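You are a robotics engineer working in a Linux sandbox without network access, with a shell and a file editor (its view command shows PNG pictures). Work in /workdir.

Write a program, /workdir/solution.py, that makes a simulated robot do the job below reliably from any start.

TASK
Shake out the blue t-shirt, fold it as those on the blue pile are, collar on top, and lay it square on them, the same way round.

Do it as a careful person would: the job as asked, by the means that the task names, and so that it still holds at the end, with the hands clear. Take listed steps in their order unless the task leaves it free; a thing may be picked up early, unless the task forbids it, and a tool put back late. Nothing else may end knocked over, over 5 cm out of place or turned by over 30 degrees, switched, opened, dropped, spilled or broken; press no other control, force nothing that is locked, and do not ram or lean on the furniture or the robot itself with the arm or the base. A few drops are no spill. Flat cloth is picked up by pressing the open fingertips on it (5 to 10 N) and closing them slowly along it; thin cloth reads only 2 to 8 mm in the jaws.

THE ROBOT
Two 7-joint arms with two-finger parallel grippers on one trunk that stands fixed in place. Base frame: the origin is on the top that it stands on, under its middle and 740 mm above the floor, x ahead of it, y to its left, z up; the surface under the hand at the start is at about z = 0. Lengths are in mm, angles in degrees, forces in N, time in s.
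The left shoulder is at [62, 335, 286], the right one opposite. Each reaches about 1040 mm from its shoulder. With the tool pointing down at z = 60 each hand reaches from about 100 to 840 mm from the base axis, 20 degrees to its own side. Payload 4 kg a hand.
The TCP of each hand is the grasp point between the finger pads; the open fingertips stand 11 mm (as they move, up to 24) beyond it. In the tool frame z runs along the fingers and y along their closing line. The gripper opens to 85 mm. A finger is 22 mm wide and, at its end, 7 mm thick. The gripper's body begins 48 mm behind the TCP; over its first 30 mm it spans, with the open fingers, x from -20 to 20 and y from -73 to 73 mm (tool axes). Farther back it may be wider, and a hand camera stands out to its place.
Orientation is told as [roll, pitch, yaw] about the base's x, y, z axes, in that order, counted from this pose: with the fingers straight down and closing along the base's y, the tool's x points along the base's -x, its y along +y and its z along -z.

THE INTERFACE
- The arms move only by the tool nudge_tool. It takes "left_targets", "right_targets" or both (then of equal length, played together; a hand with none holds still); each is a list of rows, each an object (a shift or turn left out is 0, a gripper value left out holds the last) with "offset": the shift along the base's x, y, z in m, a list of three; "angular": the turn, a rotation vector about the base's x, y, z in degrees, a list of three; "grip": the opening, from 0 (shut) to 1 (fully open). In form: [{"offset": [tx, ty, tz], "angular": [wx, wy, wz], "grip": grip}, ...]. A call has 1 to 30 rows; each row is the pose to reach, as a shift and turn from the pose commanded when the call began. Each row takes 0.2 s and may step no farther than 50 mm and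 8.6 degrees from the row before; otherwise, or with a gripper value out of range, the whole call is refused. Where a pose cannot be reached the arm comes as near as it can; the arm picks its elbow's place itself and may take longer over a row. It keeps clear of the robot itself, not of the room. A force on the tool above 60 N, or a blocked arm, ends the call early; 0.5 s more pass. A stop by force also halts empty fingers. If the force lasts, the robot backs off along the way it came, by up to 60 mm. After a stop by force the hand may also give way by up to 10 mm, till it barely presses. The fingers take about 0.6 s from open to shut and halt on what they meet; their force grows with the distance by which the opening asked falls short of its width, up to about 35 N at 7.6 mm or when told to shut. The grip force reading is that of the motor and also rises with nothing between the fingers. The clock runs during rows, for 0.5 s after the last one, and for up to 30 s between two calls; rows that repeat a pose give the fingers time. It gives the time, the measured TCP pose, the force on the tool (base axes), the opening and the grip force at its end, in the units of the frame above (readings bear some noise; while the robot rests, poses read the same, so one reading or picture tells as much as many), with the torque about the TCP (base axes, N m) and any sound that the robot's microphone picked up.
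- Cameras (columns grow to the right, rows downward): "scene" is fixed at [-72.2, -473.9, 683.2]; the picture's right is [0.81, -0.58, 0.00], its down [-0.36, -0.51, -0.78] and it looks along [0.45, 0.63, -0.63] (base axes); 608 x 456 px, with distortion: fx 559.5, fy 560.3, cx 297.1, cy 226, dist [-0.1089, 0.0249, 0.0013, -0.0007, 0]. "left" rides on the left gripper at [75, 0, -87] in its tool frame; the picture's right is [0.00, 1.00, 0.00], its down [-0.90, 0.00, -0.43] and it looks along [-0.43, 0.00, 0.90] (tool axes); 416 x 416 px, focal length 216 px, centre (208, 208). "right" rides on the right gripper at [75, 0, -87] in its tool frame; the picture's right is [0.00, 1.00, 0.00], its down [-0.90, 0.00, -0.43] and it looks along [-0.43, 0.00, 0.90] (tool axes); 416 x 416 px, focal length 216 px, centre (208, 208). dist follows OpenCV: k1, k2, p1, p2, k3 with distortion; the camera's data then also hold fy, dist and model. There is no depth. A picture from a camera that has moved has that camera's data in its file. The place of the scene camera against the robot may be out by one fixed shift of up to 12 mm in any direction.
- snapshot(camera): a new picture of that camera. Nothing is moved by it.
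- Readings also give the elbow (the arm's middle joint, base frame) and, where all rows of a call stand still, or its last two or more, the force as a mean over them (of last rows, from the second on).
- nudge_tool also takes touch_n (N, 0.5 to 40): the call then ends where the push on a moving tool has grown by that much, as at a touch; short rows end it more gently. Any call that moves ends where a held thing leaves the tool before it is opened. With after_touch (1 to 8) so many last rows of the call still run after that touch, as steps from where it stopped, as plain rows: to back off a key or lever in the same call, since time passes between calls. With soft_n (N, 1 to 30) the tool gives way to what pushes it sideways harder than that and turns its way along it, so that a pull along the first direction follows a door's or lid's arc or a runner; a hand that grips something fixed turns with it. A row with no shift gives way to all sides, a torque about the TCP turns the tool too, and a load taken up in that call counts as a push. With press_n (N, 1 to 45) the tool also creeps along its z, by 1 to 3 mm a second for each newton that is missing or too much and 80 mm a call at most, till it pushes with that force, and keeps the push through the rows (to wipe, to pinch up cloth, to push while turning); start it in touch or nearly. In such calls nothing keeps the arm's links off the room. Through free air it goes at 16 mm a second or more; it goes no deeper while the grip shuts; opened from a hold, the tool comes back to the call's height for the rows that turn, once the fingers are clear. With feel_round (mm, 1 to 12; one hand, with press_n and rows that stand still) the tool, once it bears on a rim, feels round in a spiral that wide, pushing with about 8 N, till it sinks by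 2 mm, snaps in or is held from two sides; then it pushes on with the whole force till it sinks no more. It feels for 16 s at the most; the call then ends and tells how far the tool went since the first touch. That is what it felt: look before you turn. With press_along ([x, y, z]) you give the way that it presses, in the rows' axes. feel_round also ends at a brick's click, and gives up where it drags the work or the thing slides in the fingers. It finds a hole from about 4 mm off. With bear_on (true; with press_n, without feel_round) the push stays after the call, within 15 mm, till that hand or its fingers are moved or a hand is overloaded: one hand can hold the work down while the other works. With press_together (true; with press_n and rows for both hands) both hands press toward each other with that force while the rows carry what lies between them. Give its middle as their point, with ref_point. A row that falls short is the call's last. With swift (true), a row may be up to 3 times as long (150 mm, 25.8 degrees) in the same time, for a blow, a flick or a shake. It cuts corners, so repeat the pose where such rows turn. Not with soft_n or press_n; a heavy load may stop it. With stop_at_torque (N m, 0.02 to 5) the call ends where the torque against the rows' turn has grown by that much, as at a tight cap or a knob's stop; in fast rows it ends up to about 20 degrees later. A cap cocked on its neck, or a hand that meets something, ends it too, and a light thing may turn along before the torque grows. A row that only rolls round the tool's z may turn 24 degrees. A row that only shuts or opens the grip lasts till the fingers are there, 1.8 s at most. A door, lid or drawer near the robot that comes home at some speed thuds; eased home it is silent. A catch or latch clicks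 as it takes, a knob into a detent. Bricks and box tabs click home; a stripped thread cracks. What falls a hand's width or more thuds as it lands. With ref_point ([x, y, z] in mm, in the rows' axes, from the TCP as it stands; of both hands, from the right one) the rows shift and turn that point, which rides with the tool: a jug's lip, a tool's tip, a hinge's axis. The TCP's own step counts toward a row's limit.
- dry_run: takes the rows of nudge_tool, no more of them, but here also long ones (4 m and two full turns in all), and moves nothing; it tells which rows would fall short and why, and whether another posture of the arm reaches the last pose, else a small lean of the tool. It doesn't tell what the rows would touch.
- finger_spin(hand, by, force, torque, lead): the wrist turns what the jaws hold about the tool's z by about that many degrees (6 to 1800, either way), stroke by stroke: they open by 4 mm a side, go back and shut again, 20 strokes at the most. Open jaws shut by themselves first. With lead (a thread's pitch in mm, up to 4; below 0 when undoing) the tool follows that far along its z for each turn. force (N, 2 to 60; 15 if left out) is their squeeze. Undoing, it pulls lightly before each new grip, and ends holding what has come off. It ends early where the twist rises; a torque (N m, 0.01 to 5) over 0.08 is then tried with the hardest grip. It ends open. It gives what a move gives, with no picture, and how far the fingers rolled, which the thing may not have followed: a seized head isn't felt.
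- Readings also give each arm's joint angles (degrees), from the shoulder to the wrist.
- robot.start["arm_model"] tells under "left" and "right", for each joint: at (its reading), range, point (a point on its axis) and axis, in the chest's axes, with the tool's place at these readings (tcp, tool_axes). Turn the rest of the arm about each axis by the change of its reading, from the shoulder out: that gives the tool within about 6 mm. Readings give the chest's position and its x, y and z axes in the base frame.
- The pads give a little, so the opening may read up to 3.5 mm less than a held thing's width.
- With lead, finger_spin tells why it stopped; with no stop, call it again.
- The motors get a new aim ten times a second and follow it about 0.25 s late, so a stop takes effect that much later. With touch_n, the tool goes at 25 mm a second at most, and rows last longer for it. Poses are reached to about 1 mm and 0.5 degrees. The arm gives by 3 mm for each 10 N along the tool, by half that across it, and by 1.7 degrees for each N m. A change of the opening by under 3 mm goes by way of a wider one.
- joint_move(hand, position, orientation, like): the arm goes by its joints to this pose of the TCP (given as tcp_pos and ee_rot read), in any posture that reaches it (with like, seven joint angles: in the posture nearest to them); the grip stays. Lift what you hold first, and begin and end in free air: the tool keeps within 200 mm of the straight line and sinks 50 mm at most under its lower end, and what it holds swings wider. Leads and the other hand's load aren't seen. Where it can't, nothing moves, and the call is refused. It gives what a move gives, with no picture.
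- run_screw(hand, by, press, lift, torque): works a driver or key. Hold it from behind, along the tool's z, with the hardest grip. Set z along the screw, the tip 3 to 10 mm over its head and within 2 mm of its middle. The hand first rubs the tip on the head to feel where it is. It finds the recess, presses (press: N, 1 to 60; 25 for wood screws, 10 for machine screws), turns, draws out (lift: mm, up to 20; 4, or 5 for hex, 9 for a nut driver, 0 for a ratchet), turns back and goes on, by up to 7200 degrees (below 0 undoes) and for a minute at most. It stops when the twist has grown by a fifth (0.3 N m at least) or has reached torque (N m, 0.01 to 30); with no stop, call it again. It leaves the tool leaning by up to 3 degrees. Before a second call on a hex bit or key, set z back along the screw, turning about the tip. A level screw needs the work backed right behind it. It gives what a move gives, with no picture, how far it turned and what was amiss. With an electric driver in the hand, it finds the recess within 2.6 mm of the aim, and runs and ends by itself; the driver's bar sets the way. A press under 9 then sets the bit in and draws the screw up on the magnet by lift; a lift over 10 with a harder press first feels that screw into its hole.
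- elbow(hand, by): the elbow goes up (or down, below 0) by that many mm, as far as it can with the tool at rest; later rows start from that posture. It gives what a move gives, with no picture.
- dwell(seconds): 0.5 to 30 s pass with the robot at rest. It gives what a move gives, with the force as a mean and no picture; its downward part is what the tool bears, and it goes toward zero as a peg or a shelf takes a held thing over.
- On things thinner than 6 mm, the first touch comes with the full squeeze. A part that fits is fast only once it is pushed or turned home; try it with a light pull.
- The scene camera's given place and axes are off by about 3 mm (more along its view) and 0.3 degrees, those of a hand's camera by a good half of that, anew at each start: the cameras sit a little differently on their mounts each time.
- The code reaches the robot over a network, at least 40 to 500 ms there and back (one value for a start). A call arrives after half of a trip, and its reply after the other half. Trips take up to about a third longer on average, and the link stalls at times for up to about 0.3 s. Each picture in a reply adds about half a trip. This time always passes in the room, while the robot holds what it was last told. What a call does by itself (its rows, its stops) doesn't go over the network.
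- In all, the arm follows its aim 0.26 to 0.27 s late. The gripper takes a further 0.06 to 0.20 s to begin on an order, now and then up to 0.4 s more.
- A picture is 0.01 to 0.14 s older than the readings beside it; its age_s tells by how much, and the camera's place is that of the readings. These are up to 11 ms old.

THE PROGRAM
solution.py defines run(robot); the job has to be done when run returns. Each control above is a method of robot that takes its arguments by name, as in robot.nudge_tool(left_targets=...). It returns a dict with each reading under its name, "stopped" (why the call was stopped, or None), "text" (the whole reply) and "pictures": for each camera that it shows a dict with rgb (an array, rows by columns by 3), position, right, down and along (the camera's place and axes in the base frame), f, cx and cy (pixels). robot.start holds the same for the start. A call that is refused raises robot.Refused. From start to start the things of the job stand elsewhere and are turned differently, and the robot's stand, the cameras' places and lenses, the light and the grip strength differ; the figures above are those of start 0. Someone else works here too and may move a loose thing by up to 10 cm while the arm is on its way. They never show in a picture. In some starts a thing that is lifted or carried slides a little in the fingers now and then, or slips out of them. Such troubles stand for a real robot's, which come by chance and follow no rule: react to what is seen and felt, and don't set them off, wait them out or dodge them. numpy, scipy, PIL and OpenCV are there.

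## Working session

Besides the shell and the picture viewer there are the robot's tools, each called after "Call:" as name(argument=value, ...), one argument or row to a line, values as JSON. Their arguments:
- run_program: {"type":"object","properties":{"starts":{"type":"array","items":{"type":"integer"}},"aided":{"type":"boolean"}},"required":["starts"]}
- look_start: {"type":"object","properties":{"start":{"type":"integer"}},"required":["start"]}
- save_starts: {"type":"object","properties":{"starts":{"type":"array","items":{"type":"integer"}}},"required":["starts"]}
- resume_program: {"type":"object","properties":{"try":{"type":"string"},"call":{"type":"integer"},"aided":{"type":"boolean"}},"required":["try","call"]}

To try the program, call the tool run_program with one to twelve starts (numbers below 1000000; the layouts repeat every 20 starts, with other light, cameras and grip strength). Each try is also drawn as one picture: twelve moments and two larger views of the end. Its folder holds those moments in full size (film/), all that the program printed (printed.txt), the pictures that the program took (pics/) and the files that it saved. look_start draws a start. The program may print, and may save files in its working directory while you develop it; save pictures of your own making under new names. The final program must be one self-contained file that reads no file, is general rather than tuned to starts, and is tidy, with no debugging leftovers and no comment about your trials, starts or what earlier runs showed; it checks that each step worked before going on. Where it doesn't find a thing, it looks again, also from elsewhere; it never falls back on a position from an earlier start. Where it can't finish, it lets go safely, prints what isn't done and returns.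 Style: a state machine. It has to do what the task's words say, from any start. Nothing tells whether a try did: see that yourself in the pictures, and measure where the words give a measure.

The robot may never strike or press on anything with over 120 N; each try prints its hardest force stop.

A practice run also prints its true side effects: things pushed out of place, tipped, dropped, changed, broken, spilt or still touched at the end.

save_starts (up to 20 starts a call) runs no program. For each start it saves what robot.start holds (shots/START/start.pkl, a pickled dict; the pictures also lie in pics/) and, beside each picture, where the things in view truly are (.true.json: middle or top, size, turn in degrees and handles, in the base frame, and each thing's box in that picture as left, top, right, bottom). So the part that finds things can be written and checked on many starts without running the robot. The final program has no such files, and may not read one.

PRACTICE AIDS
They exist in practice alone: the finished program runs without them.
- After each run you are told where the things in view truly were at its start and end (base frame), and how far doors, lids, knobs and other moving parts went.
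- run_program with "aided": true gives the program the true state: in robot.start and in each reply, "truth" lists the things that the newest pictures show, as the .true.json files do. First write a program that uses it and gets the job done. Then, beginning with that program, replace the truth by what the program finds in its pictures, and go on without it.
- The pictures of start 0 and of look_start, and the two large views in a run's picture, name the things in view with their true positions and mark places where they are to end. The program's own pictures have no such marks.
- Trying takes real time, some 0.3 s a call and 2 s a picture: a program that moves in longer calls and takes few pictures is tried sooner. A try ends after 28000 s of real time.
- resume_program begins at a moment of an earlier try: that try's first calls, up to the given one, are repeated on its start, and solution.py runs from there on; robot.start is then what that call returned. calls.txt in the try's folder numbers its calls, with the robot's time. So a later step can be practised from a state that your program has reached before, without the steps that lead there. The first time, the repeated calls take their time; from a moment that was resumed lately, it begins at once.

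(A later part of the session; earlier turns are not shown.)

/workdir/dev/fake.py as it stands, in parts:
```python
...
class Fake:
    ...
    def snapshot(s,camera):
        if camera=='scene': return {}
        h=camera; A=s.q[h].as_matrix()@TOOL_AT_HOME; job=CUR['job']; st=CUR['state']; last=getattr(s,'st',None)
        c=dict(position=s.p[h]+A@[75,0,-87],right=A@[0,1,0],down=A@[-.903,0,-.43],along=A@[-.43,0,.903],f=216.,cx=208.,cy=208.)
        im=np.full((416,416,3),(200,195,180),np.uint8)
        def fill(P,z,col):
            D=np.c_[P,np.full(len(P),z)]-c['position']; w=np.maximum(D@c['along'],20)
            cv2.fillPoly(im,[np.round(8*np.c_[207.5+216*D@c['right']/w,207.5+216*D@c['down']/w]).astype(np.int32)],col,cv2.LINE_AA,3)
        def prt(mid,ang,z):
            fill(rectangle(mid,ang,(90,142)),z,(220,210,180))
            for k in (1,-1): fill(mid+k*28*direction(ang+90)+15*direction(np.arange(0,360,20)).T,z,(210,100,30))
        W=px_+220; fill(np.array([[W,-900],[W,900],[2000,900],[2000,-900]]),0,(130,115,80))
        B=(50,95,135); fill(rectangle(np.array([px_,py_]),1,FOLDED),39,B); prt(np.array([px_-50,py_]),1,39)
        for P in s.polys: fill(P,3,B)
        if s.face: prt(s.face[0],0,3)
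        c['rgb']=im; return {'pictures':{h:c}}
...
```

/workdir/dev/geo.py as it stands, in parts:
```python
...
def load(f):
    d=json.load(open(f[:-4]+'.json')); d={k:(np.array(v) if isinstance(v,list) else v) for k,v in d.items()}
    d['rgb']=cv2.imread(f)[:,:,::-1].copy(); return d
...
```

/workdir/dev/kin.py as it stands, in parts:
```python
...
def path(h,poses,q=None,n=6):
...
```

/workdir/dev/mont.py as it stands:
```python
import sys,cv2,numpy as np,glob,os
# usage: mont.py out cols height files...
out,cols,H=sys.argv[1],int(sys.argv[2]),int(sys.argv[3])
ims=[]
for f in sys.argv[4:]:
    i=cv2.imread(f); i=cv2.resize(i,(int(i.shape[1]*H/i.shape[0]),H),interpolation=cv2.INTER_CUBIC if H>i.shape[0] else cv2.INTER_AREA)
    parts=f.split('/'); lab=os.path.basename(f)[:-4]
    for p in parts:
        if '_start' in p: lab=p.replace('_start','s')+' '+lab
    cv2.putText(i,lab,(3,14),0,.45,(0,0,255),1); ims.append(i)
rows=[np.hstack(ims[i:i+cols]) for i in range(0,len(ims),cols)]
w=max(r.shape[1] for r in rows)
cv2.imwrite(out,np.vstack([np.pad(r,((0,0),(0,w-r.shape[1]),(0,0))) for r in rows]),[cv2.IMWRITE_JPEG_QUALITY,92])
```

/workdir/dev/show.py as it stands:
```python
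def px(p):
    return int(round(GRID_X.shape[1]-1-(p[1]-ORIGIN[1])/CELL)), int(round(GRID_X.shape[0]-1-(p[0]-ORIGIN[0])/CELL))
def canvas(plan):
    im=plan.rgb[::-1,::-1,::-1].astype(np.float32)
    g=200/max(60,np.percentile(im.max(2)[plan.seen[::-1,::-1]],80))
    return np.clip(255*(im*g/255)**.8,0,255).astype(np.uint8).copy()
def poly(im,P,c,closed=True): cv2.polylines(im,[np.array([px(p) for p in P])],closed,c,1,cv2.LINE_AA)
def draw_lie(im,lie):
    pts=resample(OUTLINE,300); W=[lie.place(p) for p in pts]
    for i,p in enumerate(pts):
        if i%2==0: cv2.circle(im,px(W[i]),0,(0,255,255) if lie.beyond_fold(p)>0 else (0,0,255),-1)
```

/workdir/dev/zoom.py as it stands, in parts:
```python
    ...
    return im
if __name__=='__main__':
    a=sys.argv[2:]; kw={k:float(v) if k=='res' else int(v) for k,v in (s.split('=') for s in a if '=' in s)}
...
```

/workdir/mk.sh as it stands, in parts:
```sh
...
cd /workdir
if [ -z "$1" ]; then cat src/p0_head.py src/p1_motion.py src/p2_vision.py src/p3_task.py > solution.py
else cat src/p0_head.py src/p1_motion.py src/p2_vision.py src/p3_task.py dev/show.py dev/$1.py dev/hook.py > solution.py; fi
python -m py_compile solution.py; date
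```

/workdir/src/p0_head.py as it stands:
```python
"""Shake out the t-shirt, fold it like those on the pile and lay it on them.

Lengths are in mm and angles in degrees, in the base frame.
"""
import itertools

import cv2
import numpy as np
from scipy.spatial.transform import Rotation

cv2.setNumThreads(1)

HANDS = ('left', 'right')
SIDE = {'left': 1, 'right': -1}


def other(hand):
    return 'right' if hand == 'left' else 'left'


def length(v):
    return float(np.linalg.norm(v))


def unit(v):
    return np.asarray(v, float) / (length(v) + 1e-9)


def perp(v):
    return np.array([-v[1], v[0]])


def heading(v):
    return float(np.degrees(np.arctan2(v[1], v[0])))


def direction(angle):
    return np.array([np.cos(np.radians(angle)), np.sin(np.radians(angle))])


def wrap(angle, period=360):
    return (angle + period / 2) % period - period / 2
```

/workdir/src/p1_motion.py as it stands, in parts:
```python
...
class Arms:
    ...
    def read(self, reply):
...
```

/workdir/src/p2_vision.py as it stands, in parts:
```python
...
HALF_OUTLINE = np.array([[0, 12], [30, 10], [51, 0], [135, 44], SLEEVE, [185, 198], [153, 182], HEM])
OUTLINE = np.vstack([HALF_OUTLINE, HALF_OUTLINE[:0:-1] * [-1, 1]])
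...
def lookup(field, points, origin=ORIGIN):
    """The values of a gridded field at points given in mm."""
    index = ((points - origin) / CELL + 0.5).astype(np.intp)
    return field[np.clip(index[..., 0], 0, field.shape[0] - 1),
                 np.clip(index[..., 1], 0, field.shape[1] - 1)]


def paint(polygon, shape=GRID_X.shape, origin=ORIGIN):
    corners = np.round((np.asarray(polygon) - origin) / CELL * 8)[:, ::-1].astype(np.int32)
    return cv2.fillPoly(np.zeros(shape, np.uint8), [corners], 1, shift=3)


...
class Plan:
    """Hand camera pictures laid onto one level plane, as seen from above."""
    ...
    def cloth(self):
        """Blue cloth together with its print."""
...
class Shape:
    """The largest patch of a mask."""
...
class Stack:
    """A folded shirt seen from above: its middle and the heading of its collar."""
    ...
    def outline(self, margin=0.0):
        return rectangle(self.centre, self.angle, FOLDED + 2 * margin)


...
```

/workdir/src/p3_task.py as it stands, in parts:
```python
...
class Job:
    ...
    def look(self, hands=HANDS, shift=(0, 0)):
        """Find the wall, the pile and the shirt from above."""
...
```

View /workdir/pics/m.jpg

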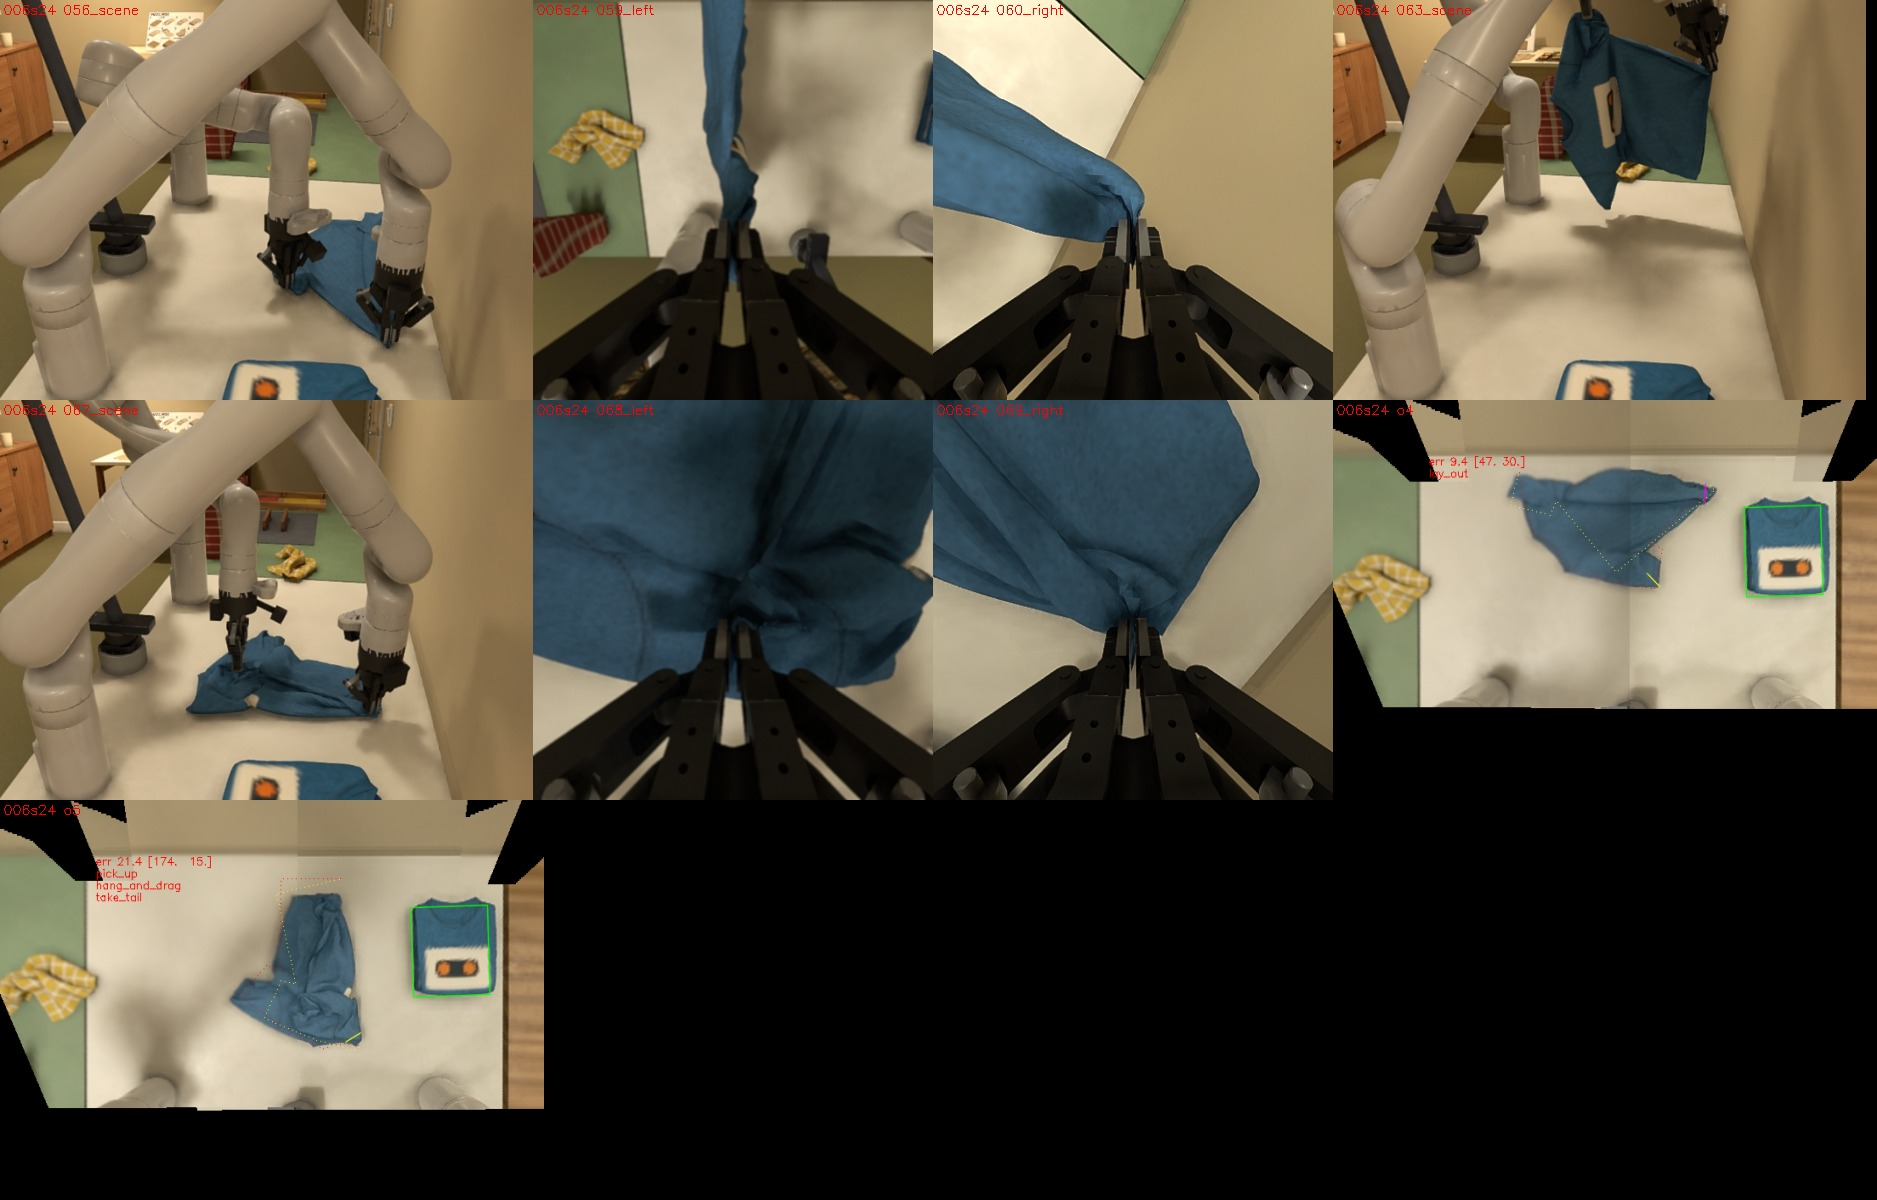

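```bash
cd /workdir && cat > dev/hangs.py <<'E'
import sys,re,glob,os
# list the scene snapshots taken after a shake in a state, with the following top view
run,state=sys.argv[1],sys.argv[2]
out=[]
for s in sys.argv[3:]:
    d=f'runs/{run}_start{s}'
    calls=open(d+'/calls.txt').read().split('\n')
    log=open(d+'/log.txt').read().split('\n')
    for i,l in enumerate(log):
        m=re.match(r'(\d+) \[(\w+)\] nudge5S',l)
        if m and m[2]==state:
            n=int(m[1])
            fs=sorted(glob.glob(d+'/pics/*_scene.png'))
            # calls.txt numbering may differ by the start's own pictures
            c=[f for f in fs if int(os.path.basename(f)[:3])>=n+0]
            k=next((re.match(r'LOOK (\d+)',x)[1] for x in log[i:] if x.startswith('LOOK')),None)
            out.append((d,n,c,k))
for d,n,c,k in out: print(d,n,[os.path.basename(x)[:3] for x in c[:6]],k)
E
python dev/hangs.py 006 lay_out 22 26 28 25; head -30 runs/006_start26/calls.txt | cut -c1-150
```

```text
runs/006_start22 66 ['067', '069', '080', '087', '090', '100'] 7
runs/006_start22 84 ['087', '090', '100', '106', '109'] 8
runs/006_start26 46 ['056', '063', '067', '082', '089', '092'] 5
runs/006_start26 67 ['067', '082', '089', '092', '102', '108'] 6
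runs/006_start26 85 ['089', '092', '102', '108', '111'] 7
runs/006_start28 48 ['057', '064', '068', '103', '108', '110'] 5
runs/006_start28 101 ['103', '108', '110', '120', '126', '129'] 9
runs/006_start25 48 ['059', '066', '070', '109', '114', '116'] 5
runs/006_start25 104 ['109', '114', '116', '126', '132', '135'] 9
1 2.1 s nudge_tool
2 2.6 s snapshot
3 3.5 s snapshot
4 10.6 s nudge_tool
5 21.1 s nudge_tool
6 22.4 s nudge_tool
7 27.7 s nudge_tool
8 30.4 s nudge_tool
9 35.0 s nudge_tool
10 39.1 s nudge_tool
11 39.7 s snapshot
12 44.5 s nudge_tool
13 53.8 s nudge_tool
14 62.0 s nudge_tool
15 64.1 s nudge_tool
16 68.6 s nudge_tool
17 71.0 s nudge_tool
18 75.8 s nudge_tool
19 79.0 s nudge_tool
20 79.6 s snapshot
21 83.7 s nudge_tool
22 92.1 s nudge_tool
23 95.9 s nudge_tool
24 98.6 s nudge_tool
25 99.3 s snapshot
26 100.8 s nudge_tool
27 101.3 s snapshot
28 102.3 s snapshot
29 104.7 s nudge_tool
30 105.2 s snapshot
```

```bash
cd /workdir && cat > dev/hangs.py <<'E'
import sys,re,glob,os,subprocess
run,out=sys.argv[1],sys.argv[2]
files=[]
for s in sys.argv[3:]:
    d=f'runs/{run}_start{s}'
    fs=sorted(glob.glob(d+'/pics/*.png'))[3:]
    kinds=''.join(os.path.basename(f)[4] for f in fs)
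    log=open(d+'/log.txt').read().split('\n')
    ev=[]
    for i,l in enumerate(log):
        m=re.match(r'(\d+) \[(lay_out|spread)\] nudge5S',l)
        if m and 'STOP' not in l:
            k=next((re.match(r'LOOK (\d+)',x)[1] for x in log[i:] if x.startswith('LOOK')),None)
            ev.append((m[2],k))
    for m,(st,k) in zip(re.finditer('slrsslr',kinds),ev):
        if st=='lay_out' and k: files+=[fs[m.start()+3],fs[m.start()+4],f'{d}/o{k}.png']
subprocess.run(['python','dev/mont.py',out,'3' if len(files)<10 else '6','330' if len(files)<10 else '260']+files)
E
python dev/hangs.py 006 pics/m.jpg 20 22 23 26 25 28
```

```text
(no output)
```

View /workdir/pics/m.jpg

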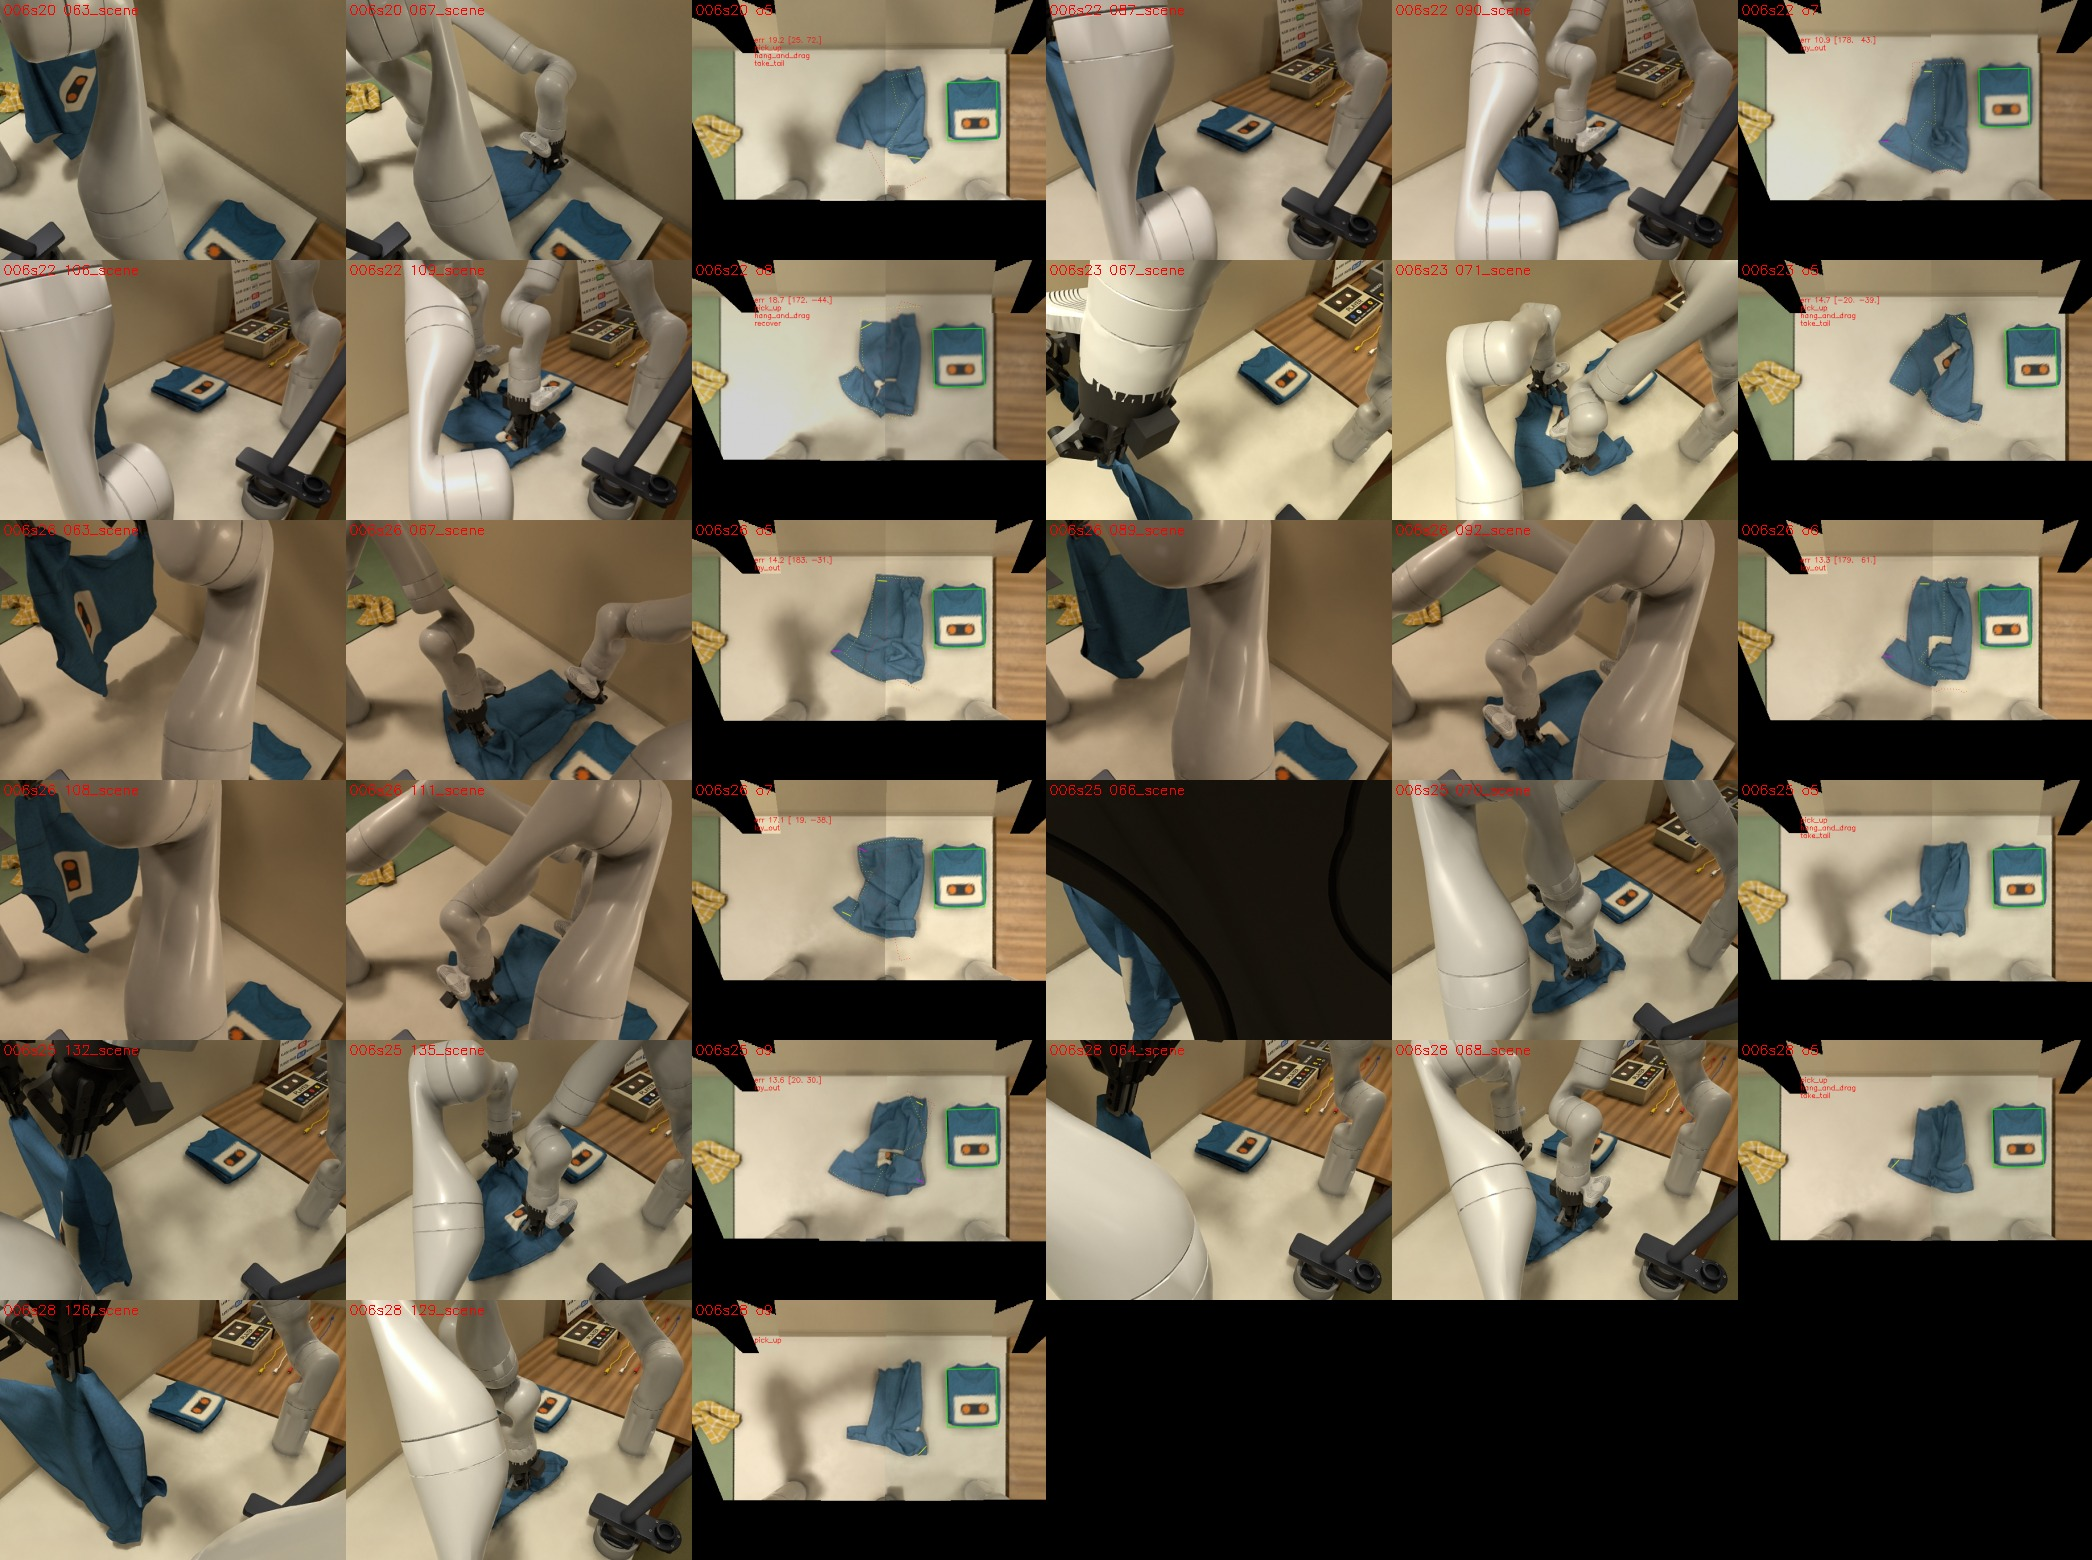

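```bash
cd /workdir && cat > dev/big.py <<'E'
import sys,pickle,cv2,numpy as np,os
# big.py out cols run_start:k ...   high-resolution top views of looks
def top(pics,z=3,res=0.8,x0=20,x1=640,y0=-330,y1=450):
    X,Y=np.meshgrid(np.arange(x1,x0,-res),np.arange(y1,y0,-res),indexing='ij')
    out=np.zeros(X.shape+(3,),np.uint8); near=np.full(X.shape,1e9)
    for p in pics:
        d=np.stack([X,Y,0*X+z],-1)-np.array(p['position'])
        a=d@np.array(p['along']); c=(d@np.array(p['right']))/a*p['f']+p['cx']-.5; r=(d@np.array(p['down']))/a*p['f']+p['cy']-.5
        im=cv2.remap(p['rgb'],c.astype('f4'),r.astype('f4'),cv2.INTER_CUBIC)
        dist=np.hypot(d[...,0],d[...,1])+1e3*((c<0)|(c>415)|(r<0)|(r>300))
        out[dist<near]=im[dist<near]; near=np.minimum(near,dist)
    im=out[...,::-1].astype('f4'); g=215/max(60,np.percentile(im.max(2),80))
    im=np.clip(255*(im*g/255)**.7,0,255).astype('u1').copy()
    for x in range(100,x1,100):
        for y in range(-400,y1,100): cv2.drawMarker(im,(int((y1-y)/res),int((x1-x)/res)),(0,0,255) if y else (0,255,0),cv2.MARKER_CROSS,5)
    return im
if __name__=='__main__':
    out,cols=sys.argv[1],int(sys.argv[2]); ims=[]
    for a in sys.argv[3:]:
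        d,k=a.split(':'); L=pickle.load(open(f'runs/{d}/look{k}.pkl','rb'))
        im=top(L['pictures'],res=max(0.8,780*cols/1960)); cv2.putText(im,a,(4,16),0,.55,(0,0,255),1); ims.append(im)
    rows=[np.hstack(ims[i:i+cols]) for i in range(0,len(ims),cols)]; w=rows[0].shape[1]
    cv2.imwrite(out,np.vstack([np.pad(r,((0,0),(0,w-r.shape[1]),(0,0))) for r in rows]),[cv2.IMWRITE_JPEG_QUALITY,90])
E
python dev/big.py pics/m.jpg 3 006_start21:9 006_start21:5 006_start26:4 006_start28:4 006_start28:8 006_start22:6 006_start33:4 006_start25:8 006_start20:4; nproc; which gcc cc g++ clang; free -g
```

```text
2
               total        used        free      shared  buff/cache   available
Mem:               3           0           3           0           0           3
Swap:              0           0           0which: no gcc in (/usr/local/sbin:/usr/local/bin:/usr/sbin:/usr/bin:/sbin:/bin)
which: no cc in (/usr/local/sbin:/usr/local/bin:/usr/sbin:/usr/bin:/sbin:/bin)
which: no g++ in (/usr/local/sbin:/usr/local/bin:/usr/sbin:/usr/bin:/sbin:/bin)
which: no clang in (/usr/local/sbin:/usr/local/bin:/usr/sbin:/usr/bin:/sbin:/bin)
```

View /workdir/pics/m.jpg

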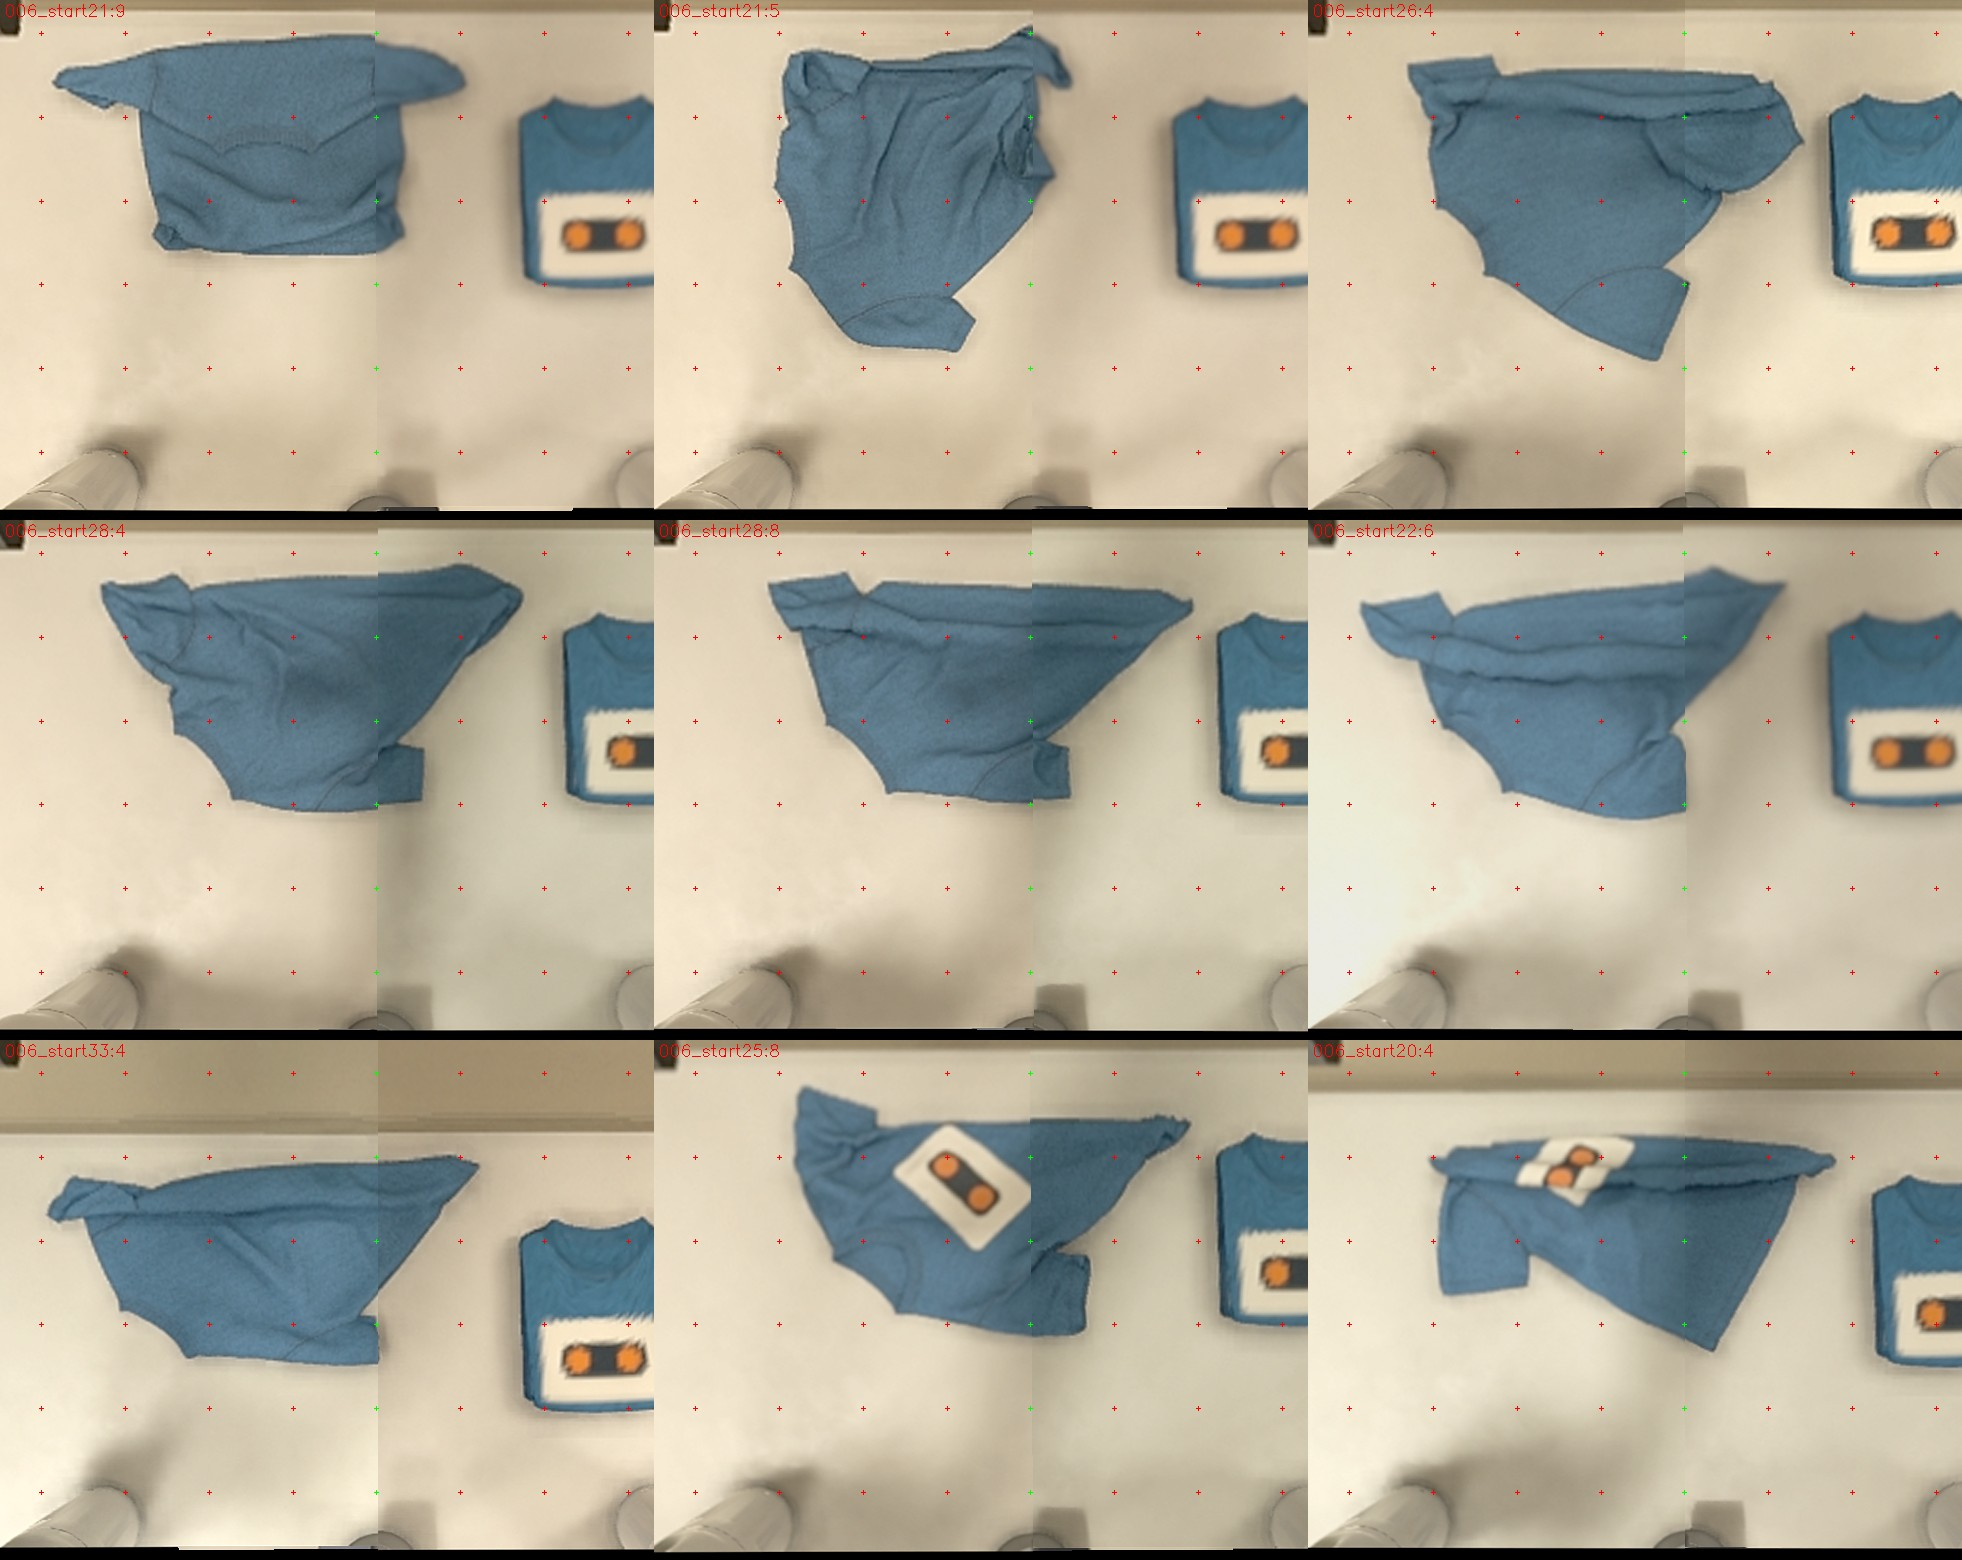

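```bash
cd /workdir && cat > dev/collar_try.py <<'E'
import sys,glob,pickle,time,re
exec(open('src/p0_head.py').read()+open('src/p1_motion.py').read()+open('src/p2_vision.py').read()+open('dev/show.py').read())
class Collar:
    """The best match of the neck and shoulders with an outline: its origin and the axes u and v."""
    SEAM = np.array([[u, np.interp(abs(u), *HALF_OUTLINE[:5].T)] for u in range(-136, 137, 8)])
    WEIGHT = np.where(np.abs(SEAM[:, 0]) < 75, 3.0, 1.0)
    CHEST = np.array(list(itertools.product(range(-90, 91, 30), (50, 90, 130))))

    def __init__(self, shape):
        self.shape = shape
        edge = shape.edge[::2]
        ahead = np.stack([np.roll(edge, -n, 0) for n in range(12, 45)], 1)
        ends = ahead[np.arange(len(edge)), np.argmax(np.linalg.norm(ahead - edge[:, None], axis=2) > 99, 1)]
        angles = np.degrees(np.arctan2(*(ends - edge).T[::-1]))
        guesses = np.vstack([np.c_[(edge + ends) / 2, angles + turn] for turn in (90, -90)])
        self.error, figures = min((refine(self.errors, guess, [4, 4, 3], 6)
                                   for guess in guesses[np.argsort(self.errors(guesses))[:12:2]]), key=lambda r: r[0])
        self.origin, self.down = figures[:2], direction(figures[2])
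        self.axes = np.array([perp(self.down), self.down])

    def errors(self, figures):
        down = direction(figures[:, 2]).T[:, None]
        across = down[..., ::-1] * [-1, 1]
        seam, chest = (lookup(self.shape.distance, figures[:, None, :2] + p[:, :1] * across + p[:, 1:] * down)
                       for p in (self.SEAM, self.CHEST))
        return np.average(np.minimum(np.abs(seam), 14), 1, self.WEIGHT) + np.clip(chest, 0, 20).mean(1)
def refine(errors, figures, spread, rounds):
    random = np.random.default_rng(0)
    for k in range(rounds):
        tries = np.vstack([figures, figures + random.normal(size=(110, len(figures))) * spread * 0.72 ** k])
        found = errors(tries)
        figures = tries[np.argmin(found)]
    return float(found.min()), figures
ims=[]
for f in sorted(glob.glob('runs/006_start*/look*.pkl')):
    L=pickle.load(open(f,'rb'))
    if len(L['pictures'])<2 or f.endswith('look1.pkl'): continue
    t=Plan(L['pictures'],3); sh=Shape(t.cloth()&(1-paint(Stack(*L['pile']).outline(24))))
    if sh.area<45000: continue
    t0=time.time(); c=Collar(sh); dt=time.time()-t0
    im=canvas(t); poly(im,c.origin+OUTLINE@c.axes,(0,255,255) if c.error<2.5 else (0,0,255))
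    im=im[65:360,150:430].copy()
    cv2.putText(im,'%s:%s %.1f'%(*re.findall(r'start(\d+)/look(\d+)',f)[0],c.error),(3,14),0,.5,(0,0,255),1); ims.append(im)
print(len(ims),dt)
rows=[np.hstack(ims[i:i+7]) for i in range(0,len(ims),7)]; w=rows[0].shape[1]
cv2.imwrite('pics/m.jpg',np.vstack([np.pad(r,((0,0),(0,w-r.shape[1]),(0,0))) for r in rows]))
E
python dev/collar_try.py
```

```text
44 0.04039931297302246
```

View /workdir/pics/m.jpg

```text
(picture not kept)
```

```bash
cd /workdir && python dev/big.py pics/m.jpg 3 006_start29:9 006_start29:10 006_start27:4 006_start27:5 006_start32:8 006_start32:4; grep -E "^(LOOK|LIE|== |MISHAP)" runs/006_start29/log.txt | sed -E 's/wall.*area/area/' | tr '\n' ';'; ls runs/006_start29/pics/*scene.png | tr '\n' ' '
```

```text
== prepare;== survey;LOOK 1 call 5 area 5876.0;== pick_up;MISHAP in check_hold the right hand has no cloth;MISHAP in pinch the right hand has no cloth;MISHAP in pick_up the right hand has no cloth;== recover;== survey;LOOK 2 call 14 area 5360.0;== pick_up;MISHAP in check_hold the right hand has no cloth;MISHAP in pinch the right hand has no cloth;MISHAP in pick_up the right hand has no cloth;== recover;== survey;LOOK 3 call 23 area 4936.0;LOOK 4 call 26 area 18956.0;== pick_up;== hang_and_drag;== take_tail;LOOK 5 call 34 area 56512.0;MISHAP in check_hold the left hand has no cloth;MISHAP in pinch the left hand has no cloth;MISHAP in take_tail the left hand has no cloth;== recover;== survey;LOOK 6 call 43 area 51856.0;== pick_up;== hang_and_drag;== take_tail;LOOK 7 call 51 area 47484.0;== hang_and_drag;== take_tail;LOOK 8 call 60 area 60276.0;== spread;== survey;LOOK 9 call 78 area 45612.0;== spread;== survey;LOOK 10 call 96 area 99908.0;LIE 12.9 [  82. -109.   -5.  167.  131.];== lay_out;== survey;LOOK 11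 call 114 area 58140.0;== pick_up;== hang_and_drag;runs/006_start29/pics/000_scene.png runs/006_start29/pics/086_scene.png runs/006_start29/pics/091_scene.png runs/006_start29/pics/093_scene.png runs/006_start29/pics/106_scene.png runs/006_start29/pics/111_scene.png runs/006_start29/pics/113_scene.png runs/006_start29/pics/123_scene.png runs/006_start29/pics/129_scene.png runs/006_start29/pics/132_scene.png 
```

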